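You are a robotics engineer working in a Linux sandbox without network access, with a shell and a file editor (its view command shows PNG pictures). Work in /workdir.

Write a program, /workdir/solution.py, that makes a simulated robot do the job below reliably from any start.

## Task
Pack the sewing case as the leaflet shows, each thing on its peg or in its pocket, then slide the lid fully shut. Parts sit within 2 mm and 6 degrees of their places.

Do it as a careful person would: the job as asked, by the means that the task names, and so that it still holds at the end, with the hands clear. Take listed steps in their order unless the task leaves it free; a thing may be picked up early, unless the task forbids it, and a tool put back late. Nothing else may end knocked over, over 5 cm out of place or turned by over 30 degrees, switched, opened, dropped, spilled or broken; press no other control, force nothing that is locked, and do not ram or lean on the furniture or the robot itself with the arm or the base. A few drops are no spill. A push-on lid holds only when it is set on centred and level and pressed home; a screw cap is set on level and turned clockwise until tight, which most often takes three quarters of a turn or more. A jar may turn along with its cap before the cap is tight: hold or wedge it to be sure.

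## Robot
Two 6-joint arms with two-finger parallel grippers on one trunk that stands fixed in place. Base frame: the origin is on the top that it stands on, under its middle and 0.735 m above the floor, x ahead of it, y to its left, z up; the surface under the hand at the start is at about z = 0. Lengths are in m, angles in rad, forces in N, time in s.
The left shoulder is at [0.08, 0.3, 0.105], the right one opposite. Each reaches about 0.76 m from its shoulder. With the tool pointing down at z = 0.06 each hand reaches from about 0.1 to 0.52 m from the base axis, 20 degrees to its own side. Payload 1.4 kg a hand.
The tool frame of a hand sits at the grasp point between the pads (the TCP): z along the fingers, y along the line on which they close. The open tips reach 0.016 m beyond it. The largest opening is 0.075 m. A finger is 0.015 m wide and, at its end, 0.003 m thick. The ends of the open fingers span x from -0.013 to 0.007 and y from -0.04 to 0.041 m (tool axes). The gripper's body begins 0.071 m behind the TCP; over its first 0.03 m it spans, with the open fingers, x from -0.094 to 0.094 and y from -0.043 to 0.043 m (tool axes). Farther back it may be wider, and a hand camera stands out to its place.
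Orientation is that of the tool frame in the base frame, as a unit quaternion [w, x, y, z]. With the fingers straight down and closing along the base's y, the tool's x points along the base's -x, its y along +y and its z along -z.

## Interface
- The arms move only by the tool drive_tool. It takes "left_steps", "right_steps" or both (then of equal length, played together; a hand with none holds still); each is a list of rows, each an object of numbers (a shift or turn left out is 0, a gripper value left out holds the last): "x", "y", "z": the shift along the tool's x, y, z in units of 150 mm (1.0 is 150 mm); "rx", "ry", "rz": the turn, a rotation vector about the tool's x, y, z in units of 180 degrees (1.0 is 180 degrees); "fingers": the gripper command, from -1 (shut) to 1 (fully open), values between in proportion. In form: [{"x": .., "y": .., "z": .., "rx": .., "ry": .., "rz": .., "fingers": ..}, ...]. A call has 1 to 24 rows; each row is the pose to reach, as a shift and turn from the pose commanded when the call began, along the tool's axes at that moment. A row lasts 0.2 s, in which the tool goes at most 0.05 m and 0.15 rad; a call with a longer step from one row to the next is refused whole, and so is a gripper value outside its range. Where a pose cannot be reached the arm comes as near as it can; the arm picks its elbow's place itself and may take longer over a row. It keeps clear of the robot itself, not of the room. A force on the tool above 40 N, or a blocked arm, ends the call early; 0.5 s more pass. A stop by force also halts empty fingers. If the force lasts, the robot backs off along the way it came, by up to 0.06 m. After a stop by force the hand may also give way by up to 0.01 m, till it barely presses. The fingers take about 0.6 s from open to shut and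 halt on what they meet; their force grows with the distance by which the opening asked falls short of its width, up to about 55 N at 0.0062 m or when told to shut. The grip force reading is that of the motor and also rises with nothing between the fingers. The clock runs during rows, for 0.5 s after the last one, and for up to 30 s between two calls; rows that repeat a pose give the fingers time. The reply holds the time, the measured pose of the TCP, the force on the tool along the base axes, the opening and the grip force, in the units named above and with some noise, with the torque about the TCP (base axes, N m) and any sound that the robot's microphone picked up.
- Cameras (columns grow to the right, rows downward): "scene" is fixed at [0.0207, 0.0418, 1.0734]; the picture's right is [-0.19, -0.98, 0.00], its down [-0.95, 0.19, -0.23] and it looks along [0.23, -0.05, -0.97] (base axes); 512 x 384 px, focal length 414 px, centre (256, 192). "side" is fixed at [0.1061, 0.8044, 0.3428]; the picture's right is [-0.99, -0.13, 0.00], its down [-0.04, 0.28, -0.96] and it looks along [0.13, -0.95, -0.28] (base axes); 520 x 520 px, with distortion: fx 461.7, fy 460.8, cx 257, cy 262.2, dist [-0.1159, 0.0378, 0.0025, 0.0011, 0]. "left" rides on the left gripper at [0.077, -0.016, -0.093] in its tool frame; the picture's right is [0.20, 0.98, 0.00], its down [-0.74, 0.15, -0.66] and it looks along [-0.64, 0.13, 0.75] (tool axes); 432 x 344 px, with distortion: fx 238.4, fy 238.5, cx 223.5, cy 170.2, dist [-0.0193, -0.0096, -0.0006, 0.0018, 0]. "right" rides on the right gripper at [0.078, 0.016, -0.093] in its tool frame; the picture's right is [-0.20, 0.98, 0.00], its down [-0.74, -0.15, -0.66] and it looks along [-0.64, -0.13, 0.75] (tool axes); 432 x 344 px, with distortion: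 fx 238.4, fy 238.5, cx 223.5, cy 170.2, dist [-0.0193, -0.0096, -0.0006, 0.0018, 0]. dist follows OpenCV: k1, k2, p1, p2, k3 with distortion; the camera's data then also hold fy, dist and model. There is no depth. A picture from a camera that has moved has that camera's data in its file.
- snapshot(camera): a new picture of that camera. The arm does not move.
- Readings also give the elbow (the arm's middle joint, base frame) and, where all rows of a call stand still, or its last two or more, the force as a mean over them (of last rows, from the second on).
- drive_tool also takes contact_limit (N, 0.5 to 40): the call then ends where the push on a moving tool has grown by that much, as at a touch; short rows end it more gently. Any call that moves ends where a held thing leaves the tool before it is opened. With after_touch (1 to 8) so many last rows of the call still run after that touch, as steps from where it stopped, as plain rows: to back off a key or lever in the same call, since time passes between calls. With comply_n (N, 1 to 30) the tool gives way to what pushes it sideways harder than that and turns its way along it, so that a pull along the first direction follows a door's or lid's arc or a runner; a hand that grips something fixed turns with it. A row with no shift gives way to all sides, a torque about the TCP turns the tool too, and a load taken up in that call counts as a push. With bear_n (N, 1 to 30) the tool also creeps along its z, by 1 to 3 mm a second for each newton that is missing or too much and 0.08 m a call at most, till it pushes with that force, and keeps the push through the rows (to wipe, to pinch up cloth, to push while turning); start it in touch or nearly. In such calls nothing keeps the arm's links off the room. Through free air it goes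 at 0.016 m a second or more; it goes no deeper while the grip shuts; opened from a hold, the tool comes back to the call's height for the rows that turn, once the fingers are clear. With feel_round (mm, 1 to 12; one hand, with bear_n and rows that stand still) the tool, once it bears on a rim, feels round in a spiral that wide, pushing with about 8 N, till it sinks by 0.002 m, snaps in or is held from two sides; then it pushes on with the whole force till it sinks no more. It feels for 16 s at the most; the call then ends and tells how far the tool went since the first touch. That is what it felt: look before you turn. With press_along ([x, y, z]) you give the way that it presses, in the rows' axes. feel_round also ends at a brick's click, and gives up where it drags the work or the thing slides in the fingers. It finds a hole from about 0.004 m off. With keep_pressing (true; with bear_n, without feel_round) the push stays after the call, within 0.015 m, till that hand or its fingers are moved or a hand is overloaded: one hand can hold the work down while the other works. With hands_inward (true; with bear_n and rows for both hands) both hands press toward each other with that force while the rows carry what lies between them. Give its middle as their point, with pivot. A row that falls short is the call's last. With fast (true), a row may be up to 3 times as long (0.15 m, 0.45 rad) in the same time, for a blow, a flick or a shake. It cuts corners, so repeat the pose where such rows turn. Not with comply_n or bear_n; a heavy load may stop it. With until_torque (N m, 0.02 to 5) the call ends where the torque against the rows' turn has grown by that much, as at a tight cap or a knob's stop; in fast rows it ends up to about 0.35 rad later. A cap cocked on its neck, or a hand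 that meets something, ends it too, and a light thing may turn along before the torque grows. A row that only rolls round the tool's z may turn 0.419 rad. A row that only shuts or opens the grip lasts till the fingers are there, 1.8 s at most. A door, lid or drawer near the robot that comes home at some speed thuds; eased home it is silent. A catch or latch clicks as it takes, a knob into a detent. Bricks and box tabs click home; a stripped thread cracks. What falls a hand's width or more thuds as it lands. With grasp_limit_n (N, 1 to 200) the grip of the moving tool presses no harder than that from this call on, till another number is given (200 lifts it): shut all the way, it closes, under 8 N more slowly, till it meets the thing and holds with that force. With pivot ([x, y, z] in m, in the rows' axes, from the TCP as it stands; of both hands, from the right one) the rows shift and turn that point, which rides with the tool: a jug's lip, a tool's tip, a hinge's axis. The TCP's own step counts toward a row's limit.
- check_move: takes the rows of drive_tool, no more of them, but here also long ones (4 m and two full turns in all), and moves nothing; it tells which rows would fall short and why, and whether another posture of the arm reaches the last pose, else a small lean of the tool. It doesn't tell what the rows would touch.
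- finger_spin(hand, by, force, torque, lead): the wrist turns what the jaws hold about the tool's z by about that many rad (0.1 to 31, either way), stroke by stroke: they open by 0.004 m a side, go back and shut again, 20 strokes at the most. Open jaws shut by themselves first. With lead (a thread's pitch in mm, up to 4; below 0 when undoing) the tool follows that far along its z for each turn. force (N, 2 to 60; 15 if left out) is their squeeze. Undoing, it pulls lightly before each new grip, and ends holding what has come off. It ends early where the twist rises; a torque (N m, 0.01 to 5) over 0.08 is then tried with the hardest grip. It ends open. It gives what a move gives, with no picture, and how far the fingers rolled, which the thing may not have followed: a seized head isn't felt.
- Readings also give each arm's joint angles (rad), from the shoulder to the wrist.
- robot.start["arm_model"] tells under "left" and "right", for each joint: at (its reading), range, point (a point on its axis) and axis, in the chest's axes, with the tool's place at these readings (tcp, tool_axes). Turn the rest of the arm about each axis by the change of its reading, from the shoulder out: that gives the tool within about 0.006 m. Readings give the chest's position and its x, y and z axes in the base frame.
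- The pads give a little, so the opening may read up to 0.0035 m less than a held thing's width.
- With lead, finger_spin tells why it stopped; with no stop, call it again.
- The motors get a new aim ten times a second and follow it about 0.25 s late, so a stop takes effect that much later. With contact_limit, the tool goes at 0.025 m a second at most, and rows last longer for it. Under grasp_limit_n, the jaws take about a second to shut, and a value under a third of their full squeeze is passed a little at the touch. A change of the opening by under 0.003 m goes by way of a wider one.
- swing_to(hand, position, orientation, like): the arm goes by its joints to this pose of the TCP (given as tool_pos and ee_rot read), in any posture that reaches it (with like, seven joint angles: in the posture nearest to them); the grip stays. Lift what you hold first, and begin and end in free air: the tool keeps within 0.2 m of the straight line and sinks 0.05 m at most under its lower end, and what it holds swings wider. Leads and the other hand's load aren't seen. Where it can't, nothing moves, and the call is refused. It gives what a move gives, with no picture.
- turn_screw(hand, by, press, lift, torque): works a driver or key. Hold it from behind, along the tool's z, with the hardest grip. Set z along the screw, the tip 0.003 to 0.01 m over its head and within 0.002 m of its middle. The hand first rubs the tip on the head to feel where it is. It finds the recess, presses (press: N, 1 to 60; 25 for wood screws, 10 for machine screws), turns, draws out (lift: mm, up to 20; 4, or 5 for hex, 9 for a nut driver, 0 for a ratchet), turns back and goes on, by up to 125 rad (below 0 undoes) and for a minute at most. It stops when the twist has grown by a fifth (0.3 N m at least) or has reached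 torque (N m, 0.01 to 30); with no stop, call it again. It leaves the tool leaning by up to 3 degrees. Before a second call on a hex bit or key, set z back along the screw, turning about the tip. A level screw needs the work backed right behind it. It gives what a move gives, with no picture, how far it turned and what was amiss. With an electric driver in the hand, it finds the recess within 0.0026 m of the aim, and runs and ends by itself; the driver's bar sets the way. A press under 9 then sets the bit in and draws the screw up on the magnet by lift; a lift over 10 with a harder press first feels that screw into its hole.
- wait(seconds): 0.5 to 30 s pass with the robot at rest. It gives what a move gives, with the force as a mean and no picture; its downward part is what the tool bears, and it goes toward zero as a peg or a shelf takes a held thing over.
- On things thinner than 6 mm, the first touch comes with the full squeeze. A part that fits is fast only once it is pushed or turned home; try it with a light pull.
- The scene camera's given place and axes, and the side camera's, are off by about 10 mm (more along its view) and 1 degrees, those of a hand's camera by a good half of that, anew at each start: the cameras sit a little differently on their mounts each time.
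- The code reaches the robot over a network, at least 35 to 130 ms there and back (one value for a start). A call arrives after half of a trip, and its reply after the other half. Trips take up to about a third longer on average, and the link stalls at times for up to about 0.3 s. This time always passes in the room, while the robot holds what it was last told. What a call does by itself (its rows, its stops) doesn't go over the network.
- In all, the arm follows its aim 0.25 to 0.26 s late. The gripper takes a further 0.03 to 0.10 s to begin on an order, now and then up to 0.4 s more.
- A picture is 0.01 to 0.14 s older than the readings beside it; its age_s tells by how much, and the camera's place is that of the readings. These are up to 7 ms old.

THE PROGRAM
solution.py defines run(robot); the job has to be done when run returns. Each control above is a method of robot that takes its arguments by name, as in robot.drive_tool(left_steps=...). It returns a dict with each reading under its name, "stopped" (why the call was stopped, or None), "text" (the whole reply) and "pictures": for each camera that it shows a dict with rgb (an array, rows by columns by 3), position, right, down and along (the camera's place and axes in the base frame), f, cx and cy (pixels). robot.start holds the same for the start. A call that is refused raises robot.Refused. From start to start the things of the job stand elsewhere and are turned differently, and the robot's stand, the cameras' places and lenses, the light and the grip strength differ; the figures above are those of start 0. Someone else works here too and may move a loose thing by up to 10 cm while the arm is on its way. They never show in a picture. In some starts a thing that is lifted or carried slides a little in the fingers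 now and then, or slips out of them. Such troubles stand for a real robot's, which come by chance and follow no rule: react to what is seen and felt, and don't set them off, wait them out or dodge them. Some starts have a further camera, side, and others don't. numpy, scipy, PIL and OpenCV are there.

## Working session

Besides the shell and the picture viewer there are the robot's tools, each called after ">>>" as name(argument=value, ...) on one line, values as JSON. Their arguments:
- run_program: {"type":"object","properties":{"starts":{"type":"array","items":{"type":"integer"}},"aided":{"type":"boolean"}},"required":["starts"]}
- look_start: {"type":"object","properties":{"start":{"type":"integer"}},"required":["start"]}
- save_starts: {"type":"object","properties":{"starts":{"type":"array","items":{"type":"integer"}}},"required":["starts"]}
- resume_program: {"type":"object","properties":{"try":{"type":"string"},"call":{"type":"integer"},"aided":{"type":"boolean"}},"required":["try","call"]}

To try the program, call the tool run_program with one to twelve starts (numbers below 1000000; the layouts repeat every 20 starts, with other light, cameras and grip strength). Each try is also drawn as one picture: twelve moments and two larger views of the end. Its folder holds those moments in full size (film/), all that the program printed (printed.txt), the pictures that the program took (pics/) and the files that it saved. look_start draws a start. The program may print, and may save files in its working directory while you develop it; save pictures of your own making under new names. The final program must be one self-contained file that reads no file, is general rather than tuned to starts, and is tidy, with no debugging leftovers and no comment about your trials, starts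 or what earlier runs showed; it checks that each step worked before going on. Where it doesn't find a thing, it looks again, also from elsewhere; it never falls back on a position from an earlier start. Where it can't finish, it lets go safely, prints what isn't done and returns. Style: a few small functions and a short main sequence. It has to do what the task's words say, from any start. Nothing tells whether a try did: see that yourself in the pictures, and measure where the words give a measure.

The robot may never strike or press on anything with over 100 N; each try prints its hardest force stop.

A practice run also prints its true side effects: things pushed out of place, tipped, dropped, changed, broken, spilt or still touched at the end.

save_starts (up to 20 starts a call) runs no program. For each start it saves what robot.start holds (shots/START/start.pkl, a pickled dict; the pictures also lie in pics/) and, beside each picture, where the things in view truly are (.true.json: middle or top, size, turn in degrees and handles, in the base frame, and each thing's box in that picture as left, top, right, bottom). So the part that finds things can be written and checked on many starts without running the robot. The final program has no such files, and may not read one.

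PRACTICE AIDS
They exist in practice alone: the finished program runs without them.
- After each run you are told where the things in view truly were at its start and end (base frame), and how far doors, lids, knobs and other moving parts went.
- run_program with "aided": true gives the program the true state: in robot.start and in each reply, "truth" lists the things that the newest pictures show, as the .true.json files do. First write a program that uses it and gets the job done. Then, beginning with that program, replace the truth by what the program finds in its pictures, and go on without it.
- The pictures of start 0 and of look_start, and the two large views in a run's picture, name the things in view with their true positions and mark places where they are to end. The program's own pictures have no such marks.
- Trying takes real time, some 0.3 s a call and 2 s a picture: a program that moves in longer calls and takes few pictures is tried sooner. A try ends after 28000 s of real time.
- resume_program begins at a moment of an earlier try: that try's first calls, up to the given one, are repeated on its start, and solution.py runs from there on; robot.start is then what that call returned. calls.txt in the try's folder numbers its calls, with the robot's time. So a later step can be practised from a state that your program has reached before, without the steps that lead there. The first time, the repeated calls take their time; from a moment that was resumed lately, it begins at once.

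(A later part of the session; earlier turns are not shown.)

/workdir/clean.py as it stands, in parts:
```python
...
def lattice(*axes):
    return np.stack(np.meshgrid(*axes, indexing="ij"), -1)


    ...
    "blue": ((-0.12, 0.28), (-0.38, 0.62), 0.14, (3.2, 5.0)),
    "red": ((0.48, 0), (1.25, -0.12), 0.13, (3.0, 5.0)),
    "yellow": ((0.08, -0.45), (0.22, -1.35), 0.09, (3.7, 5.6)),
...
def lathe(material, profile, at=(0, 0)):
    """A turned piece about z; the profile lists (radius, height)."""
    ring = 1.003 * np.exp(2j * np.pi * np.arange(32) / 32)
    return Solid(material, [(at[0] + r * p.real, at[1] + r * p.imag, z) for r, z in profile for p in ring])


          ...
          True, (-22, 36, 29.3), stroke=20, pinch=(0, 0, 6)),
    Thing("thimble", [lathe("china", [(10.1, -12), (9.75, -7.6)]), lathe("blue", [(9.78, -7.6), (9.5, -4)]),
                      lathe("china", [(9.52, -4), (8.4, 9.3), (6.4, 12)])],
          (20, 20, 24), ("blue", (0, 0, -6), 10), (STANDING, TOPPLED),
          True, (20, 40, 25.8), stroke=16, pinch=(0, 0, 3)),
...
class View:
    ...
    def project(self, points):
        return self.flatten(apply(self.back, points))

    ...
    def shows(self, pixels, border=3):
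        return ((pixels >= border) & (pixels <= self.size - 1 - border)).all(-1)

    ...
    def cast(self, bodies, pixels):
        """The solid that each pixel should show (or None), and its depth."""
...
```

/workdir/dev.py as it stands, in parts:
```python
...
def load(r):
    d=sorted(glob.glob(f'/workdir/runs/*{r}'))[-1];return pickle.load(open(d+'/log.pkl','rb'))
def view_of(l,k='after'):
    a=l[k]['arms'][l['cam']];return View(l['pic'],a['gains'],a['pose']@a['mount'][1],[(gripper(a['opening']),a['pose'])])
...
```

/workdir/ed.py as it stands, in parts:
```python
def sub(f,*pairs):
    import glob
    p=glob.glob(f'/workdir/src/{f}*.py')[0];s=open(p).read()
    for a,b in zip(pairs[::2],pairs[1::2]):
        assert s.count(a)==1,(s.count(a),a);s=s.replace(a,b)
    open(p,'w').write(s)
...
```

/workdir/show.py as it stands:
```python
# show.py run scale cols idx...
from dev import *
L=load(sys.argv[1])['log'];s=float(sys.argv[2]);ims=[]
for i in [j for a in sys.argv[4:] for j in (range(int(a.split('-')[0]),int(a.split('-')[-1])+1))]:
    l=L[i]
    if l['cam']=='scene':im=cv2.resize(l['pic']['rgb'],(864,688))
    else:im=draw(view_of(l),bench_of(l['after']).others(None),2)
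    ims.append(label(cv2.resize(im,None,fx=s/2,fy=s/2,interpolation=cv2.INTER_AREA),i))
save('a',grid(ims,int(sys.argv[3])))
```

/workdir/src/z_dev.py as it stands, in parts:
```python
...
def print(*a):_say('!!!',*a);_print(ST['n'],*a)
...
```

```bash
cd /workdir && cat src/i_*.py src/z_*.py
```

```text
# ---------------------------------------------------------------- the lid

ENTRY = 211 * MM    # this far out, the lid's front edge lies on the open end of the grooves
GUIDED = 184 * MM   # from here on, the grooves hold the lid
OVERRUN = 24 * MM   # takes up the play between the open fingers and the give of the arm
LIFT = 25 * MM
# The lid hovers, dips its near edge between the grooves, bears against that side and is pressed flat:
# its shift sideways and upward in mm, and its roll and pitch in degrees.
LAYING = [(14, 19, 4, 1.5), (-2, 2.5, 4, 1.5), (-11, 2, 4, 1.5), (-8, -1, -0.8, -1.3)]


def lid_pose(case, lid, shift=(0, 0, 0), spin=(0, 0, 0)):
    """The lid's pose shifted and turned from shut, along the case's axes, whichever way round is nearer."""
    return case @ frame(mm(*LID.seat) + shift, rot(spin)) @ turn(Z * np.pi * (case[:3, 0] @ lid[:3, 0] < 0))


def lid_gap(bench):
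    """How far the lid stands open in its grooves; infinite if it is not in them."""
    lid = inv(bench.poses[CASE]) @ bench.poses[LID]
    out, aside, above = lid[:3, 3] - mm(*LID.seat)
    flat = abs(lid[0, 0]) > np.cos(5 * DEG) and abs(lid[2, 1]) < 2.5 * DEG
    return out if flat and -8 * MM < out < GUIDED and abs(aside) < 15 * MM and abs(above) < 8 * MM else np.inf


def roomy_pose(bench):
    """The case as it stands if the lid has room to enter, else turned and drawn in until it has."""
    case = levelled(bench.poses[CASE])
    rim = lattice(np.linspace(-0.111, 0.111, 7), np.linspace(-0.079, 0.079, 5), [-0.015])
    inward = X * (np.mean(bench.mat, axis=0)[0] + 0.01 - case[0, 3])
    for share in (0, 0.5, 0.8, 1):
        swivel = share * wrap(heading(-Y) - heading(case[:3, 0]))
        pose = frame(case[:3, 3] + inward * (share > 0), rot(Z * swivel) @ case[:3, :3])
        if distance(apply(lid_pose(pose, pose, X * ENTRY), rim), bench.fixtures()).min() > (15 + 60 * share) * MM:
            break
    return pose


def path_costs(bench, poses, ways, style):
    """For each arm and each way of holding a thing, the cost of taking it through these poses."""
    return {arm: style + sum(awkwardness(arm, pose @ ways, 25 * MM, bench.fixtures(), LIFT) for pose in poses)
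            for arm in bench.arms}


def case_path(bench):
    begin, end = levelled(bench.poses[CASE]), roomy_pose(bench)
    return [blend(frame(end[:3, 3], begin[:3, :3]), end, share) for share in (0, 0.5, 1)]


def case_prospects(bench, _, ways):
    return path_costs(bench, case_path(bench), ways, 5 * LEANS[:, None] ** 2)


def entry_prospects(bench, _, ways):
    """Prefer grips in which the camera sees the case past the fingers."""
    case, lid = levelled(bench.poses[CASE]), levelled(bench.poses[LID])
    path = [lid_pose(case, lid, X * out) for out in (ENTRY, GUIDED - 30 * MM)]
    facing = heading(-(inv(case) @ path[0] @ ways)[..., :3, 0])
    style = 10 * (np.abs(facing) - 130 * DEG) ** 2 + 12 * (LEANS[:, None] - 20 * DEG) ** 2
    return path_costs(bench, path + [raised(lid, path[0][2, 3] - lid[2, 3])], ways, style)


def push_prospects(bench, _, ways):
    """A pad must face the way that the lid slides."""
    style = 200 * ways[..., 1, 1] ** 2 + 8 * LEANS[:, None] ** 2
    return path_costs(bench, [lid_pose(levelled(bench.poses[CASE]), bench.poses[LID], -X * OVERRUN)], ways, style)


def turn_case(bench):
    """Slide the case round by its wall."""
    arm = take(bench, CASE, case_prospects)
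    for pose in case_path(bench):
        arm.glide(pose @ inv(arm.hold), 0.04)
    let_go(bench, arm)
    bench.locate(CASE)


def holding_lid(bench, arm, out, aside, up, roll=0, pitch=0):
    """The tool pose that holds the lid so; sideways and roll count toward the side away from the camera."""
    case, lid = bench.poses[CASE], bench.poses[LID]
    far = -np.sign((inv(case) @ lid_pose(case, lid) @ inv(arm.hold))[1, 0])
    return lid_pose(case, lid, [out, *mm(far * aside, up)], (X * far * roll + Y * pitch) * DEG) @ inv(arm.hold)


def carry_lid(bench, arm):
    """Lift the lid level, turn it where it has room, and hold it over the open end of the grooves."""
    goal = holding_lid(bench, arm, ENTRY, 0, LIFT / MM)
    begin = raised(arm.pose, goal[2, 3] - arm.pose[2, 3])
    middle = np.r_[np.mean(bench.mat, axis=0)[0], (begin + goal)[1:3, 3] / 2]
    arm.glide(begin, 0.1)
    arm.follow([arm.chain.eased(frame(middle, pose[:3, :3])) for pose in (begin, goal)] + [goal])
    watch_load_and_case(bench, arm)


def feed_lid(bench, arm):
    """Move the lid in by steps, set straight at each; returns whether the grooves then hold it."""
    last = np.inf
    while True:
        watch_load_and_case(bench, arm)
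        lid = inv(bench.poses[CASE]) @ bench.poses[LID]
        out = lid[0, 3] - LID.seat[0] * MM
        if out < GUIDED - 12 * MM or out > last - 3 * MM or abs(lid[2, 1]) > 2.5 * DEG:
            return lid_gap(bench) < GUIDED
        arm.glide(holding_lid(bench, arm, out - 20 * MM, 0, -2, -0.3, 0), 0.02)
        last = out


def start_lid(bench):
    """Take the lid by its knob and lead it in until the grooves hold it."""
    arm = take(bench, LID, entry_prospects)
    carry_lid(bench, arm)
    for higher in (0, 0, 2, -2, 3.5, 0):
        arm.settle(holding_lid(bench, arm, ENTRY, *LAYING[0]), 3 * MM)
        watch_load_and_case(bench, arm)
        if apart(arm.pose, holding_lid(bench, arm, ENTRY, *LAYING[0])) < 8 * MM:
            for aside, up, roll, pitch in LAYING[1:]:
                arm.glide(holding_lid(bench, arm, ENTRY, aside, up + higher, roll, pitch), 0.012)
            if feed_lid(bench, arm):
                return let_go(bench, arm)
            arm.glide(holding_lid(bench, arm, ENTRY, 0, 3))
    raise Trouble("the lid does not enter its grooves")


def push_lid(bench):
    """Push the knob along with one finger, since a gripped lid would wedge, and ease it home."""
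    arm, tool = reach_for(bench, LID, push_prospects)
    gap, along = lid_gap(bench), -levelled(bench.poses[CASE])[:3, 0]
    if np.isinf(gap):
        raise Trouble("the lid is not in its grooves")
    tool = raised(tool, 4 * MM) @ frame(mm(4, 0, 0))
    arm.settle(tool, 2 * MM)
    arm.glide(frame(along * gap) @ tool)
    arm.glide(frame(along * (gap + OVERRUN)) @ tool, 0.015)
    play = arm.opening / 2 - LID.half[0]
    bench.poses[LID] = frame(along * min(gap, along @ (arm.pose - tool)[:3, 3] - play)) @ bench.poses[LID]
    arm.glide(frame(-along * play) @ arm.pose)


def is_shut(bench):
    """Fit the case and the shut lid as one, then let each find its own place along the grooves."""
    view = bench.look_at(apply(bench.poses[CASE], mm(30, 0, 40)), 0.07)
    case = refine(view, bench.case_with(LID), bench.poses[CASE], 20 * MM)[1]
    bodies = {CASE: case, LID: lid_pose(case, case)}
    scores, poses = zip(*[measure(view, thing, bodies[thing], square(0, 1), (4, 0.3, 0.3, 0.2, 0.2, 0.2),
                                  [(other.solids, bodies[other])], case[:3, :3])
                          for thing, other in ((CASE, LID), (LID, CASE))])
    return min(scores) > FOUND and apart(lid_pose(*poses), poses[1]) < 1.5 * MM


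def shut(bench, _):
    """One go at shutting the lid; returns whether it is then seen shut."""
    if np.isinf(lid_gap(bench)):
        if not np.allclose(roomy_pose(bench), levelled(bench.poses[CASE])):
            turn_case(bench)
            return False
        start_lid(bench)
    push_lid(bench)
    if not is_shut(bench):
        raise Trouble("the lid is not seen shut")
    return True


# ---------------------------------------------------------------- the job

def empty_hands(bench):
    """Put down whatever is still held."""
    for arm in bench.arms:
        if arm.load is CASE or arm.load is LID and lid_gap(bench) < GUIDED:
            let_go(bench, arm)
        elif arm.load and arm.opening > 8 * MM:
            set_aside(bench, arm)
        elif arm.load:
            bench.poses[arm.load], arm.load = arm.pose @ arm.hold, None


def persist(bench, step, thing):
    """Repeat a step until it has worked; after a mishap, put things down and look again first."""
    mishap = False
    for _ in range(10):
        try:
            if mishap:
                empty_hands(bench)
                bench.locate(CASE)
                bench.locate(thing)
            mishap = False
            if step(bench, thing):
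                return
        except (Trouble, bench.robot.Refused) as trouble:
            print("Trying again:", trouble)
            mishap = True
    raise Lost(f"the {thing.name} would not go into its place")


def run(robot):
    bench = Bench(robot)
    try:
        bench.survey()
        for part in PARTS:
            persist(bench, pack, part)
            bench.note_packed(part)
        persist(bench, shut, LID)
    except (Trouble, Lost, robot.Refused) as trouble:
        missing = [thing.name for thing in (*PARTS, LID) if thing not in bench.packed]
        print(f"Stopped because {trouble}. Not in place: {', '.join(missing)}.")
    try:
        empty_hands(bench)
        bench.clear_for(None)
    except (Trouble, robot.Refused) as trouble:
        print("The hands could not be cleared:", trouble)


# ================================================================ DEV OVERLAY
import pickle,time,traceback,sys
np.set_printoptions(precision=1,suppress=True,linewidth=200)
LOG=[];ST={'n':0,'bench':None,'truth':{},'moves':[]}
def _p(T):return '-' if T is None else '%s h%.0f t%.1f'%(T[:3,3]*1000,heading(T[:3,0])/DEG,min(tilt(T),np.pi-tilt(T))/DEG)
OUT=open('trace.txt','w');_print=print
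def _say(*a):_print('%3d'%ST['n'],*a,file=OUT,flush=True)
def print(*a):_say('!!!',*a);_print(ST['n'],*a)
def _state():
    b=ST['bench']
    return b and dict(poses={t.name:p.copy() for t,p in b.poses.items()},mat=b.mat,err=b.scene_error,gains=b.gains,busy=[a.name for a in b.busy],packed=[t.name for t in b.packed],sightings=[(int(c is b.arms[1].chain),r,s) for c,r,s in b.sightings],arms={a.name:dict(load=a.load and a.load.name,hold=a.hold,source=a.source,error=a.chain.error.copy(),mount=a.mount,gains=a.gains,pose=a.pose,opening=a.opening) for a in b.arms})
class _Robot:
    def __init__(s,r):s.r=r;s.start=r.start;s.Refused=r.Refused
    def __getattr__(s,n):
        def f(**k):
            if LOG and 'after' not in LOG[-1]:LOG[-1]['after']=_state()
            if ST['bench'] and n!='check_move':ST.setdefault('states',{})[ST['n']]=_state()
            if len(LOG)>MAXPICS:raise SystemError('too many pictures')
            ST['n']+=1;x=getattr(s.r,n)(**k)
            if n=='snapshot':
                ST['truth'].update({t['name']:t for t in x.get('truth',[])})
                LOG.append(dict(n=ST['n'],cam=k['camera'],pic=x['pictures'][k['camera']],before=_state(),truth=dict(ST['truth']),why=[f.name for f in traceback.extract_stack()[:-1] if f.name not in('g','run','look')][-3:]))
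                _say('pic',len(LOG)-1,k['camera'])
            elif n!='check_move':
                ST['moves'].append((ST['n'],n,k,{a:b for a,b in x.items() if a not in('pictures','truth')}))
                if x['stopped']:_say('STOPPED',x['stopped'])
                for a in x:
                    if 'sound' in a or 'heard' in a or 'micro' in a:_say('SOUND',x[a])
            return x
        return f
def _wrap(o,n,post=None,pre=None):
    f=o[n] if isinstance(o,dict) else getattr(o,n)
    def g(*a,**k):
        if pre:pre(*a,**k)
        r=f(*a,**k)
        if post:post(r,*a,**k)
        return r
    o.__setitem__(n,g) if isinstance(o,dict) else setattr(o,n,g)
G=globals();MAXPICS=130
def _m(r,v,t,*a,**k):ST['m0']=ST.get('m');ST['m']=r;ST['best']=max(ST.get('best',0),r[0])
_wrap(G,'measure',_m)
def _z(*a,**k):ST['best']=0
_wrap(Bench,'spot',lambda r,b,v,t:(r or ST['best']>.3) and _say('  spot',t.name,r,'%.2f'%ST['best'],_p(b.poses.get(t))),_z)
_wrap(Bench,'track',lambda r,b,v,t,*a:ST['best'] and _say('  track',t.name,r,'%.2f'%ST['best'],_p(b.poses.get(t))),_z)
_wrap(Bench,'locate',None,lambda b,t,*a:_say('locate',t.name))
_wrap(Bench,'calibrate',lambda r,b:_say('cal',*[a.chain.error/DEG for a in b.arms],_p(b.poses[CASE])))
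_wrap(Bench,'survey',lambda r,b:_say('scene error',b.scene_error*1000,'mat',np.array(b.mat).ravel()*1000))
_wrap(Bench,'__init__',lambda r,b,x:ST.update(bench=b))
_wrap(G,'refine_held',lambda r,v,t,*a:_say('  held %.2f'%r[0],r[1][:3,3]*1000,'axis',np.arcsin(r[1][:2,2])/DEG))
_wrap(G,'choose_grip',lambda r,b,t,*a:_say(' grip',r[0].name,_p(r[1]),'open %.0f'%(r[2]*1000)))
_wrap(G,'take',lambda r,b,t,*a:_say(' took',t.name,'w %.1f'%(r.opening*1000),r.hold[:3,3]*1000,'axis',np.arcsin(r.hold[:2,2])/DEG))
_wrap(G,'choose_rest',lambda r,*a:_say(' rest',_p(r)))
_wrap(G,'is_seated',lambda r,b,v,t:_say('  seated',t.name,r,'%.2f'%ST['m'][0],_p(inv(seats(t,b.poses[CASE])[0])@ST['m'][1])))
def _s0(*a):ST['s']=ST['n']
_wrap(Arm,'settle',lambda r,a,g,t:t<.0015 and _say('   settle',ST['n']-ST['s'],(a.pose-g)[:3,3]*1000),_s0)
def _w0(a,g,*x):ST['w']=g
_wrap(G,'lower_in',lambda r,*a:(_say(' lower_in',r),ST.pop('w')),_w0)
_wrap(Arm,'follow',lambda r,a,*x,**k:'w' in ST and _say('    at',(a.pose-ST['w'])[:3,3]*1000,'F',a.reply[a.name+'_ft_force']))
MARKS={}
def _mark(b,t=LID):MARKS[t.name]=(ST['n'],_state());_say('=====',t.name,'cpu %.0f'%time.process_time())
_wrap(G,'persist',None,lambda b,s,t:_mark(b,t))
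def _lid(r,b,a):
    if a.load is LID:
        E=inv(b.poses[CASE])@b.poses[LID];E=E@turn(Z*np.pi*(E[0,0]<0));_say('   LID',E[:3,3]*1000-LID.seat,rotvec(E)/DEG,'gap %.1f'%(lid_gap(b)*1000))
_wrap(G,'watch_load_and_case',_lid)
_wrap(Arm,'follow',lambda r,a,g,*x:'lid' in MARKS and len(g)>4 and _say('    miss',ST['bench'].poses[CASE][:3,:3].T@(a.pose-g[-1])[:3,3]*1000,ST['bench'].poses[CASE][:3,:3].T@rotvec(a.pose@inv(g[-1]))/DEG,'F',a.reply[a.name+'_ft_force']))
_wrap(G,'is_shut',lambda r,b:_say(' is_shut',r,'%.2f %.2f'%(ST['m0'][0],ST['m'][0]),(inv(ST['m0'][1])@ST['m'][1])[:3,3]*1000-LID.seat,'felt gap %.1f'%(lid_gap(b)*1000)))
_run=run
def run(robot):
    try:_run(_Robot(robot))
    except Exception:print(traceback.format_exc()[-700:])
    if LOG and 'after' not in LOG[-1]:LOG[-1]['after']=_state()
    _say('END pics',len(LOG),'cpu %.0f'%time.process_time())
    pickle.dump(dict(log=LOG,moves=ST['moves'],marks=MARKS,states=ST.get('states'),model={k:robot.start.get(k) for k in('arm_model','chest position')}),open('log.pkl','wb'))
```

```bash
cd /workdir && cat dev.py pb.py lb.py sp.py ed.py mk.sh res.py; cat src/k0.py | head -20
```

```text
from util import *
import os,time
for f in sorted(glob.glob('/workdir/src/[a-i]_*.py')):exec(compile(open(f).read(),f,'exec'))
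TN={'case':'wooden sewing case','lid':'sliding lid','red reel':'red cotton reel','blue reel':'blue cotton reel','thimble':'china thimble','tape':'round pocket tape','pincushion':'tomato pincushion','wax':'beeswax block','needle case':'green needle case'}
ALL=[CASE,LID]+PARTS;BY={t.name:t for t in ALL}
def draw(v,bodies,s=2,box=None,flip=True):
    im=bright(np.clip(cv2.resize(v.rgb,None,fx=s,fy=s,interpolation=cv2.INTER_CUBIC),0,255));c=v.size*s/2
    for k,(S,T) in enumerate(bodies):
        P=v.edges(S,T,bodies[:k]+bodies[k+1:],3.0 if s>1 else 5)[0]
        uv=(v.project(apply(T,P))+0.5)*s-0.5
        for p in uv:cv2.circle(im,tuple(np.round(p*16).astype(int)),10,[(0,255,255),(255,0,255),(255,255,0)][k%3],-1,cv2.LINE_AA,4)
        if k==0 and len(uv):c=uv.mean(0)
    if box: im=cv2.getRectSubPix(im,(box,box),tuple(map(float,c)))
    return np.ascontiguousarray(im[::-1,::-1] if flip else im)
def readpose(r,h):
    w,x,y,z=r[h+'_ee_rot'];return frame(r[h+'_tool_pos'],Rotation.from_quat([x,y,z,w]).as_matrix())
def load(r):
    d=sorted(glob.glob(f'/workdir/runs/*{r}'))[-1];return pickle.load(open(d+'/log.pkl','rb'))
def view_of(l,k='after'):
    a=l[k]['arms'][l['cam']];return View(l['pic'],a['gains'],a['pose']@a['mount'][1],[(gripper(a['opening']),a['pose'])])
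def bench_of(st):
    s=start(0);b=Bench.__new__(Bench);b.arms=[];b.poses={BY[n]:p.copy() for n,p in st['poses'].items()};b.mat=st['mat'];b.scene_error=st['err'];b.clear_for=lambda a=None:0;b.packed=[];b.leads={};b.sightings=[];b.models={t:t for t in ALL}
    for n in st.get('packed',[]):b.poses[BY[n]]=0;b.note_packed(BY[n])
    for h,x in st['arms'].items():
        a=Arm.__new__(Arm);a.name=h;a.chain=Chain(s['arm_model'][h],s['chest position']);a.chain.error=x.get('error',np.zeros(6));T=a.order=a.chain.reading(x['pose'])
        a.reply={h+'_tool_pos':T[:3,3],h+'_ee_rot':np.roll(Rotation.from_matrix(T[:3,:3]).as_quat(),1),h+'_grip_width':x['opening']}
        a.can_travel=lambda c:True;a.load=BY.get(x['load']);a.hold=x['hold'];a.mount=x['mount'];a.gains=x['gains'];b.arms.append(a)
    b.busy=[a for a in b.arms if a.name in st['busy']];return b
def support(v,solids,pose,others,s=2):
    pts,nr,wi,be=v.edges(solids,pose,others);px=v.project(apply(pose,pts));o,st=v.steps_across(px,nr,wi,be,3);w=(st/(1+(o/.9)**2)**2).max(1)
    im=bright(np.clip(cv2.resize(v.rgb,None,fx=s,fy=s,interpolation=cv2.INTER_CUBIC),0,255))
    for p,a,b in zip((px+.5)*s-.5,w,st.max(1)):cv2.circle(im,tuple(np.round(p*16).astype(int)),14,(0,255,0) if a>.25 else (0,80,255) if b>.25 else (255,0,0),-1,cv2.LINE_AA,4)
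    return np.ascontiguousarray(im[::-1,::-1])
# part search benchmark on logged pictures
from dev import *
from multiprocessing import Pool
def job(a):
    run,i=a;l=LOGS[run][i];v=view_of(l);b=bench_of(l['after']);b.note=lambda *a:0;out=[];tr=l['truth'];arm=l['after']['arms'][l['cam']]
    if arm['load']:
        t=BY[arm['load']]
        if t is CASE:return out
        s,h=refine_held(v,t,arm['pose'],l['before']['arms'][l['cam']]['hold'],b.others(t));return [('held',t.name,s,run,i,0)]
    for t in [LID]+PARTS:
        if TN[t.name] not in tr:continue
        x=tr[TN[t.name]];c=np.array(x['centre']);near=norm(TABLE-v.pose[:3,3],axis=-1)<(.33 if t in PARTS else .6)
        if t in PARTS and (np.abs(apply(inv(b.poses[CASE]),c)[:2])<[.115,.083]).all():continue
        s,p=search(v,t,near&b.vacant(t),b.others(t))
        P=frame(c,rot(Z*(x['yaw']+90*(t.name=='needle case'))*DEG))
        vis=visible_share(v,t,P,b.others(t))>.95 and norm(c-v.pose[:3,3])<.3
        if s and norm(p[:2,3]-c[:2])<.025:out.append(('true',t.name,s,run,i,abs(tilt(p)/DEG-min(x['tilt'],abs(90-x['tilt']) if t.name=='needle case' else 999))))
        else:
            if s:out.append(('false',t.name,s,run,i,0))
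            if vis:out.append(('miss',t.name,0,run,i,0))
    return out
LOGS={r:load(r)['log'] for r in sys.argv[1:]};J=[]
for r,L in LOGS.items():
    seen=[]
    for i,l in enumerate(L):
        if l['cam']=='scene':continue
        p=l['after']['arms'][l['cam']]['pose']
        if not any(norm(q[:3,3]-p[:3,3])<.015 and norm(q-p)<.15 for q in seen):seen.append(p);J.append((r,i))
with Pool(2) as p:R=sum(p.map(job,J,1),[])
for t in [LID]+PARTS:
    f=lambda k:sorted([r for r in R if r[:2]==(k,t.name)],key=lambda r:r[2]);w=lambda r:'%.2f@%s:%d'%(r[2],r[3].split('start')[1],r[4])
    T=f('true');print(t.name,len(T),'med %.2f'%(T[len(T)//2][2] if T else 0),'low',*map(w,T[:3]),'| false',*map(w,f('false')[-3:]),'| miss',*[w(r)[5:] for r in f('miss')][:5],'| held',*map(w,f('held')[:2]),'| tilt',*['%d:'%r[5]+w(r) for r in T if r[5]>7][:5])
from dev import *
np.set_printoptions(precision=1,suppress=True,linewidth=200)
S=[(10,10,5,3,3,5),(10,10,2,.5,.5,1),(10,10,1,.25,.25,.5),(10,10,1,.12,.12,.3),(10,10,3,.03,.03,.3)]
for r in sys.argv[1:]:
  L=load(r)['log'];R=[];ref=None
  for i,l in enumerate(L):
    if 'reach_for' in l['why'] and len(l['before']['packed'])==7 and ref is None:ref=l['before']['poses']['case']
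    if l['cam']=='scene' or l['after']['arms'][l['cam']]['load']!='lid':continue
    t=l['truth'];c=t['wooden sewing case'];d=t['sliding lid']
    tr=rot(Z*c['yaw']*DEG).T@(np.array(d['centre'])-c['centre'])*1000+[0,0,29]
    b=bench_of(l['after']);v=view_of(l);row=[]
    for s in S:
        sc,T=measure(v,b.models[CASE],ref,square(0,1),s,b.others(CASE))
        row.append([*(apply(inv(T)@b.poses[LID],mm(0,0,-2.4))*1000-tr),tilt(T)/DEG,sc*100])
    R.append(row)
    if len(R)>9:break
  R=np.array(R);print(r,len(R))
  for k,s in enumerate(S):print('  ',k,R[:,k].mean(0),R[:,k].std(0)[:3],'min %.0f'%R[:,k,4].min())
# sp.py run:pic:thing ... : zoomed search results
from dev import *
ims=[]
for a in sys.argv[1:]:
    r,i,n=a.split(':');l=load(r)['log'][int(i)];t=[x for x in ALL if x.name.startswith(n)][0];v=view_of(l);b=bench_of(l['after'])
    near=norm(TABLE-v.pose[:3,3],axis=-1)<.33
    s,p=search(v,t,near&b.vacant(t),b.others(t));C=candidates(v,t,near&b.vacant(t),b.others(t))
    if p is None:p=C[0][1]
    print(a,'%.2f'%s,(p[:3,3]*1000).round(),'t%.0f'%(tilt(p)/DEG),'colour %.2f'%v.match(t.solids,p,square(0,1),b.others(t))[0],['%.2f(%d,%d)'%(c[0],*c[1][:2,3]*1000) for c in C[:4]])
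    im=support(v,t.solids,p,b.others(t),6);u=(v.size-1-v.project(p[:3,3])+.5)*6
    ims.append(label(cv2.getRectSubPix(im,(400,400),tuple(map(float,u))),a[9:]))
save('a',grid(ims,3))
def sub(f,*pairs):
    import glob
    p=glob.glob(f'/workdir/src/{f}*.py')[0];s=open(p).read()
    for a,b in zip(pairs[::2],pairs[1::2]):
        assert s.count(a)==1,(s.count(a),a);s=s.replace(a,b)
    open(p,'w').write(s)
def redef(f,name,text):
    "replace a def (top level or method) by text"
    import glob,ast
    p=glob.glob(f'/workdir/src/{f}*.py')[0];s=open(p).read();L=s.split('\n')
    n=[x for x in ast.walk(ast.parse(s)) if isinstance(x,ast.FunctionDef) and x.name==name];assert len(n)==1,name
    L[n[0].lineno-1:n[0].end_lineno]=text.strip('\n').split('\n');open(p,'w').write('\n'.join(L))
cd /workdir; cat src/[a-i]_*.py > clean.py; if [ "$1" = final ]; then cp clean.py solution.py; else cat clean.py src/z_dev.py $1 > solution.py; fi; python3 -c "import ast;ast.parse(open('solution.py').read())"; wc -l clean.py; python3 lint.py
# res.py run (mark name | call) [extra.py] : build solution.py that resumes from that moment
from dev import *
import base64,zlib
D=load(sys.argv[1]);n,st=D['marks'][sys.argv[2]] if sys.argv[2] in D['marks'] else (int(sys.argv[2]),D['states'][int(sys.argv[2])])
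k=int(sys.argv[1].split('start')[1]);s=D.get('model') or start(k)
st.setdefault('gains',np.ones(3))
def plain(x):
    if isinstance(x,np.ndarray):return 'np.array(%r)'%x.tolist()
    if isinstance(x,dict):return '{'+','.join('%r:%s'%(a,plain(b)) for a,b in x.items())+'}'
    if isinstance(x,(list,tuple)):return '['+','.join(map(plain,x))+']'
    return repr(x.item() if isinstance(x,np.generic) else x)
open('resume_part.py','w').write('''
RS=%s
RM=%s
def _init(b,robot):
    st=RS;b.robot=robot;b.arms=[];b.poses={};ALL=(CASE,LID,*PARTS);BY={t.name:t for t in ALL};b.mat=st['mat'];b.scene_error=st['err'];b.gains=st['gains'];b.packed=[];b.leads={};b.models={t:t for t in ALL}
    for n in st['packed']:b.poses[BY[n]]=0;b.note_packed(BY[n])
    b.poses={BY[n]:p for n,p in st['poses'].items()};rep=robot.wait(seconds=.5)
    for h,x in st['arms'].items():
        a=Arm.__new__(Arm);a.robot=robot;a.name=h;a.reply=rep;a.chain=Chain(RM['arm_model'][h],RM['chest position']);a.chain.error=x['error']
        a.load=BY.get(x['load']);a.hold=x['hold'];a.source=x.get('source');a.mount=x['mount'];a.gains=x['gains'];a.resync();b.arms.append(a)
    b.busy=[a for a in b.arms if a.name in st['busy']];b.sightings=[(b.arms[k].chain,r,s) for k,r,s in st['sightings']];ST['bench']=b
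Bench.__init__=_init;Bench.survey=lambda b:0
_persist=persist;_np=Bench.note_packed
def persist(b,s,t):t in b.packed or _persist(b,s,t)
Bench.note_packed=lambda b,t:t in b.packed or _np(b,t)
'''%(plain(st),plain({k:s[k] for k in('arm_model','chest position')}))+(open(sys.argv[3]).read() if len(sys.argv)>3 else ''))
os.system('sh mk.sh resume_part.py');print('call',n)
import numpy as np, pickle, time, os
from scipy.spatial.transform import Rotation as Rot
DOWN=np.diag([-1.,1,-1])
def rot(v): return Rot.from_rotvec(v).as_matrix()
def rotvec(R): return Rot.from_matrix(R[:3,:3]).as_rotvec()
def frame(p=(0,0,0),R=None):
    T=np.eye(4);T[:3,3]=p
    if R is not None:T[:3,:3]=R
    return T
inv=np.linalg.inv
def ori(yaw,pitch=0):
    return Rot.from_euler('z',yaw,degrees=True).as_matrix()@Rot.from_euler('y',-pitch,degrees=True).as_matrix()@DOWN
def quat(R):
    q=Rot.from_matrix(R[:3,:3]).as_quat();return [float(q[3]),*map(float,q[:3])]
def readpose(r,h):
    w,x,y,z=r[h+'_ee_rot'];return frame(r[h+'_tool_pos'],Rot.from_quat([x,y,z,w]).as_matrix())
J=[0,1,3,4,5,6]
class Kin:
    def __init__(s,start,h):
        m=start['arm_model'][h];c=np.array(start['chest position'])
```

```bash
cd /workdir && mv src/k0.py old/ ; export OMP_NUM_THREADS=1; python3 sp.py 022_start7:28:thimble 022_start7:29:thimble 022_start28:23:thimble 022_start28:24:thimble; grep -n "thimble" runs/022_start7/trace.txt | head -30
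```

```text
022_start7:28:thimble 0.32 [117.   8.  15.] t2 colour 0.27 ['0.27(116,8)', '0.19(113,0)', '0.18(107,-11)', '0.17(106,0)']
022_start7:29:thimble 0.34 [120.   8.  15.] t0 colour 0.31 ['0.29(120,6)', '0.20(124,-4)', '0.20(133,-13)', '0.19(127,-2)']
022_start28:23:thimble 0.39 [467. 427.  14.] t2 colour 0.34 ['0.37(410,398)', '0.36(406,398)', '0.35(402,398)', '0.35(409,395)']
022_start28:24:thimble 0.32 [467. 428.  15.] t2 colour 0.29 ['0.31(497,277)', '0.28(466,428)', '0.24(503,272)', '0.22(457,421)']
21: 21   spot thimble False 0.43 -
32: 28 locate thimble
37: 38   spot thimble False 0.44 -
42: 52   spot thimble False 0.32 -
46: 61   spot thimble False 0.33 -
50: 68   spot thimble True 0.48 [110.5  13.9  14.9] h1 t1.0
103:121 ===== thimble cpu 44
107:124   spot thimble False 0.32 [110.5  13.9  14.9] h1 t1.0
108:124   track thimble False 0.32 [110.5  13.9  14.9] h1 t1.0
109:124 locate thimble
111:127   spot thimble False 0.34 [110.5  13.9  14.9] h1 t1.0
120:150   spot thimble False 0.31 [110.5  13.9  14.9] h1 t1.0
137:188   spot thimble False 0.33 [110.5  13.9  14.9] h1 t1.0
139:193   spot thimble False 0.34 [110.5  13.9  14.9] h1 t1.0
140:193 !!! Stopped because the thimble is nowhere to be seen. Not in place: thimble, tape, pincushion, wax, needle case, lid.
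```

View /workdir/v/a.png

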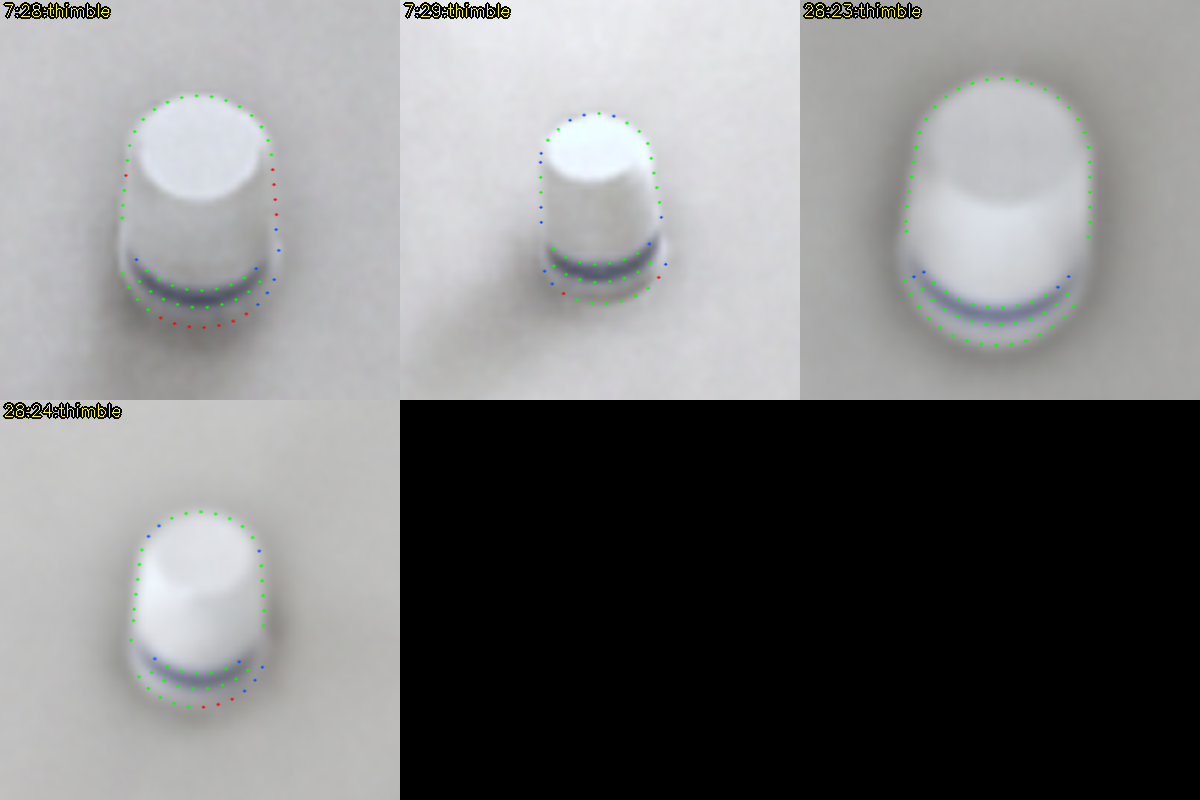

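```bash
cd /workdir && export OMP_NUM_THREADS=1; cat > t.py <<'E'
from ed import *
sub('b_','''    "red": ((0.48''','''    "band": ((-0.03, 0.14), (-0.3, 0.55), 0.055, (3.2, 5.1)),
    "red": ((0.48''','''lathe("blue", [(9.78''','''lathe("band", [(9.78''','''("blue", (0, 0, -6), 10)''','''("band", (0, 0, -6), 10)''')
E
python3 t.py; python3 sp.py 022_start7:28:thimble 022_start7:29:thimble 022_start28:23:thimble 022_start28:24:thimble
sed -i 's/for t in \[LID\]+PARTS:/for t in SEL:/; s/^def job(a):/SEL=[t for t in [LID]+PARTS if os.environ.get("T","") in t.name]\ndef job(a):/' pb.py
time T=thimble python3 pb.py 022_start7 022_start28 022_start5 022_start14 022_start17 022_start39 021_start9 021_start8 021_start10 021_start19
```

```text
022_start7:28:thimble 0.46 [117.   8.  15.] t1 colour 0.51 ['0.51(116,8)', '0.34(115,-2)', '0.33(112,-1)', '0.32(116,-13)']
022_start7:29:thimble 0.49 [120.   8.  15.] t1 colour 0.57 ['0.53(120,6)', '0.36(135,-13)', '0.35(129,-2)', '0.32(126,-4)']
022_start28:23:thimble 0.55 [467. 427.  13.] t2 colour 0.62 ['0.70(489,357)', '0.57(466,428)', '0.55(489,361)', '0.47(486,356)']
022_start28:24:thimble 0.50 [467. 428.  15.] t2 colour 0.62 ['0.61(466,428)', '0.44(457,421)', '0.40(446,415)', '0.38(455,423)']
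thimble 36 med 0.57 low 0.33@17:2 0.46@7:28 0.46@14:9 | false 0.32@7:14 0.33@7:8 0.33@39:4 | miss 39:17 19:17 | held 0.53@5:18 0.59@5:17 | tilt 89:0.33@17:2 10:0.49@8:6
real	0m39.190s
user	1m12.118s
sys	0m4.478s
```

```bash
cd /workdir && export OMP_NUM_THREADS=1; python3 sp.py 022_start17:2:thimble 021_start8:6:thimble 022_start14:9:thimble 022_start7:14:thimble 022_start7:8:thimble 022_start39:4:thimble; cp v/a.png v/b.png; python3 show.py 022_start39 1.5 1 17
```

```text
022_start17:2:thimble 0.33 [299. 124.  14.] t89 colour 0.40 ['0.45(294,124)', '0.43(294,120)', '0.41(293,122)', '0.39(295,127)']
021_start8:6:thimble 0.49 [455. 400.  14.] t83 colour 0.57 ['0.57(497,244)', '0.56(453,399)', '0.55(458,386)', '0.55(458,398)']
022_start14:9:thimble 0.46 [269. 174.  17.] t2 colour 0.45 ['0.56(243,181)', '0.46(234,175)', '0.45(244,182)', '0.45(268,176)']
022_start7:14:thimble 0.32 [225. 546.  14.] t88 colour 0.32 ['0.49(226,548)', '0.47(226,545)', '0.47(226,549)', '0.41(231,550)']
022_start7:8:thimble 0.33 [331. 549.  14.] t89 colour 0.35 ['0.36(330,550)', '0.31(340,550)', '0.31(330,547)', '0.29(339,553)']
022_start39:4:thimble 0.33 [154. -67.  14.] t91 colour 0.39 ['0.40(154,-53)', '0.40(154,-65)', '0.39(234,-111)', '0.38(222,-111)']
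```

View /workdir/v/b.png

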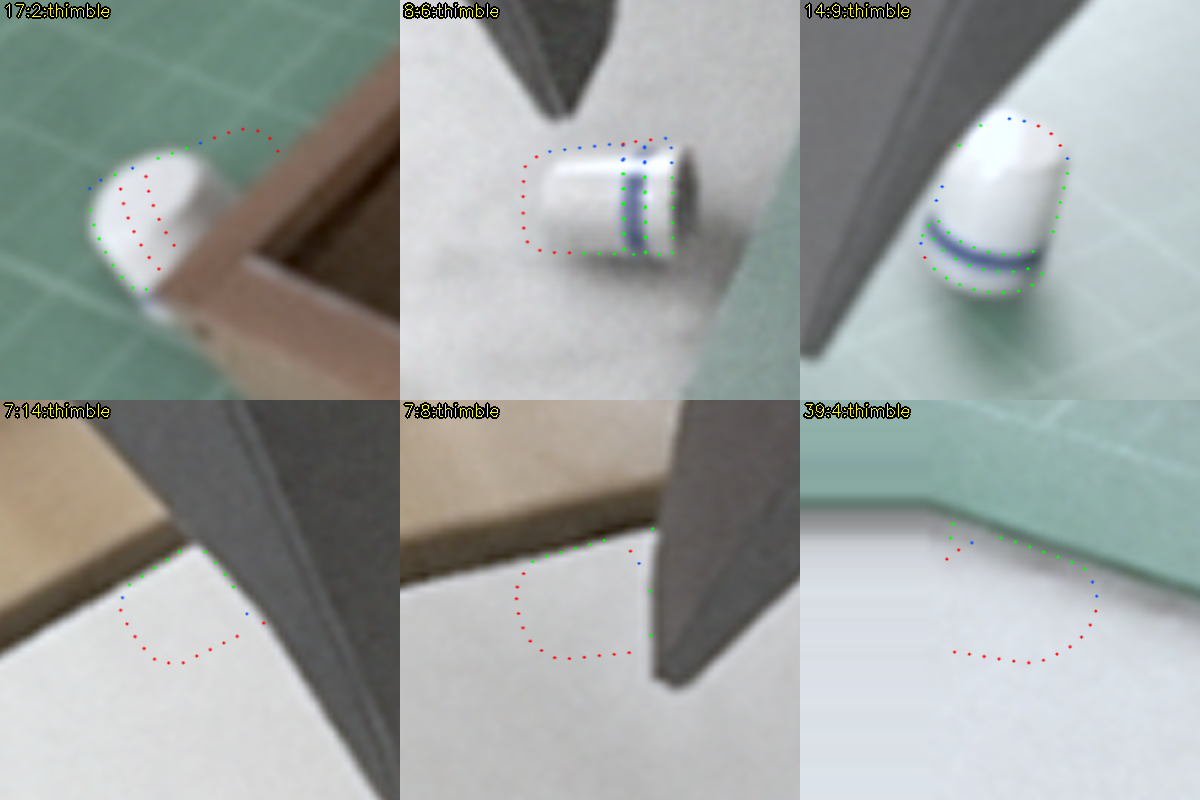

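View /workdir/v/a.png

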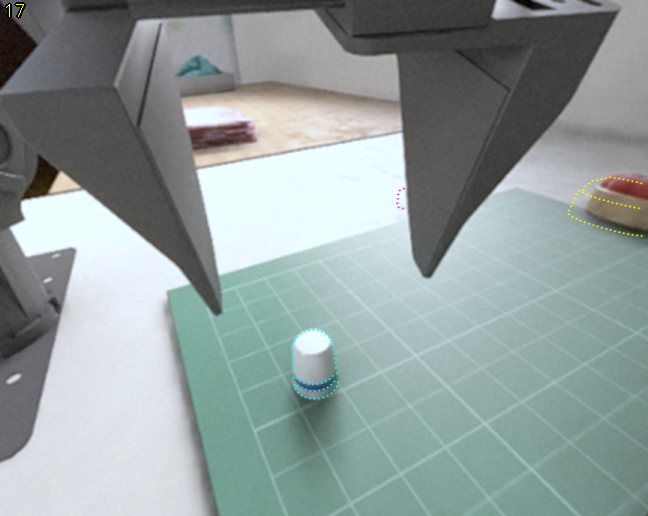

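```bash
cd /workdir && export OMP_NUM_THREADS=1; cat > t.py <<'E'
from dev import *
np.set_printoptions(precision=2,suppress=True,linewidth=200)
t=BY['thimble']
for r in '022_start7 022_start28 022_start5 022_start14 022_start17 022_start39 021_start9 021_start8 021_start10 021_start19 020_start20 012_start2'.split():
    L=load(r)['log'];n=0
    for i,l in enumerate(L):
        if l['cam']=='scene' or 'thimble' not in l['after']['poses']:continue
        p=l['after']['poses']['thimble']
        if 'thimble' in l['before']['poses'] and np.allclose(p,l['before']['poses']['thimble']):continue
        try:v=view_of(l)
        except Exception:continue
        c=v.project(p[:3,3]);px=(lattice(np.arange(-40,41),np.arange(-40,41)).reshape(-1,2)+c.round());px=px[v.shows(px)]
        seen=v.cast([(t.solids,p)],px)[0];m=np.array([s is t.solids[1] for s in seen])
        if m.sum()<10:continue
        code=v.code[px[m][:,1].astype(int),px[m][:,0].astype(int)];o=np.argsort(code[:,2]);k=len(o)
        print(r[9:],i,k,code[o[k//5:2*k//5]].mean(0),code[o[-k//5:]].mean(0));n+=1
        if n>2:break
E
python3 t.py;python3 sp.py 022_start39:17:thimble
```

```text
7 19 71 [ 5.03  0.   -0.01] [ 5.07 -0.05  0.11]
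28 12 91 [ 5.26 -0.01  0.03] [ 5.31 -0.03  0.08]
28 21 135 [ 4.86 -0.06  0.19] [ 4.65 -0.12  0.34]
28 22 227 [ 4.22 -0.08  0.26] [ 3.6  -0.26  0.5 ]
5 5 47 [ 4.46 -0.15  0.18] [ 4.28 -0.21  0.33]
5 16 101 [ 4.65 -0.15  0.16] [ 4.41 -0.25  0.4 ]
5 17 166 [ 4.3  -0.11  0.29] [ 4.28 -0.32  0.56]
14 5 56 [ 4.46 -0.16  0.11] [ 4.62 -0.17  0.25]
14 17 120 [ 4.91 -0.15  0.19] [ 4.56 -0.28  0.41]
14 18 205 [ 4.92 -0.15  0.33] [ 4.82 -0.33  0.56]
17 6 71 [ 4.78 -0.08  0.15] [ 4.47 -0.13  0.27]
17 17 98 [ 4.15 -0.18  0.04] [ 4.24 -0.15  0.21]
17 18 178 [ 4.86 -0.11  0.27] [ 4.61 -0.25  0.51]
39 8 67 [ 4.71 -0.34 -0.12] [ 4.76 -0.11  0.07]
39 9 123 [ 4.66 -0.15  0.16] [ 4.24 -0.32  0.32]
39 17 129 [ 4.3  -0.25  0.14] [ 3.97 -0.37  0.41]
9 4 48 [ 4.36 -0.11  0.13] [ 4.18 -0.12  0.24]
9 15 95 [ 4.22 -0.18  0.09] [ 4.22 -0.22  0.35]
9 16 186 [ 4.7  -0.12  0.31] [ 4.44 -0.3   0.57]
10 6 66 [ 4.17 -0.2   0.19] [ 3.95 -0.3   0.33]
10 16 76 [ 4.25 -0.19  0.15] [ 4.01 -0.32  0.33]
10 17 153 [ 4.74 -0.14  0.29] [ 4.52 -0.32  0.53]
19 8 61 [ 4.75 -0.17 -0.04] [ 4.47 -0.15  0.14]
19 9 101 [ 4.56 -0.15  0.16] [ 4.13 -0.33  0.34]
19 17 133 [ 4.39 -0.26  0.13] [ 4.04 -0.38  0.43]
2 7 62 [ 4.93 -0.13  0.15] [ 4.74 -0.17  0.3 ]
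2 32 157 [ 4.49 -0.22  0.32] [ 4.28 -0.42  0.56]
2 33 221 [ 4.22 -0.05  0.27] [ 4.23 -0.28  0.56]
022_start39:17:thimble 0.22 [ 98. 326.  14.] t90 colour 0.27 ['0.27(98,327)', '0.27(100,330)', '0.26(98,336)', '0.26(104,329)']
```

```bash
cd /workdir && export OMP_NUM_THREADS=1; R="022_start7 022_start28 022_start5 022_start14 022_start17 022_start39 021_start9 021_start8 021_start10 021_start19"
for m in "((-0.07, 0.17), (-0.34, 0.5), 0.08, (3.2, 5.1))" "((-0.05, 0.16), (-0.38, 0.48), 0.07, (3.2, 5.0))" "((-0.09, 0.2), (-0.32, 0.5), 0.095, (3.2, 4.9))"; do sed -i "s/\"band\": .*/\"band\": $m,/" src/b_models.py; T=thimble python3 pb.py $R; done
```

```text
thimble 38 med 0.59 low 0.33@17:2 0.40@7:28 0.44@7:29 | false 0.32@7:10 0.32@7:14 0.33@7:47 | miss | held 0.53@5:18 0.58@5:17 | tilt 89:0.33@17:2 9:0.46@8:6
thimble 38 med 0.57 low 0.33@17:2 0.43@7:28 0.44@8:6 | false 0.28@8:2 0.32@28:44 0.33@7:47 | miss | held 0.50@5:18 0.54@5:17 | tilt 89:0.33@17:2 10:0.44@8:6
thimble 36 med 0.59 low 0.37@7:28 0.38@7:45 0.39@28:24 | false 0.32@7:10 0.34@7:47 0.45@8:7 | miss | held 0.54@5:18 0.60@5:17 | tilt 9:0.46@8:6
```

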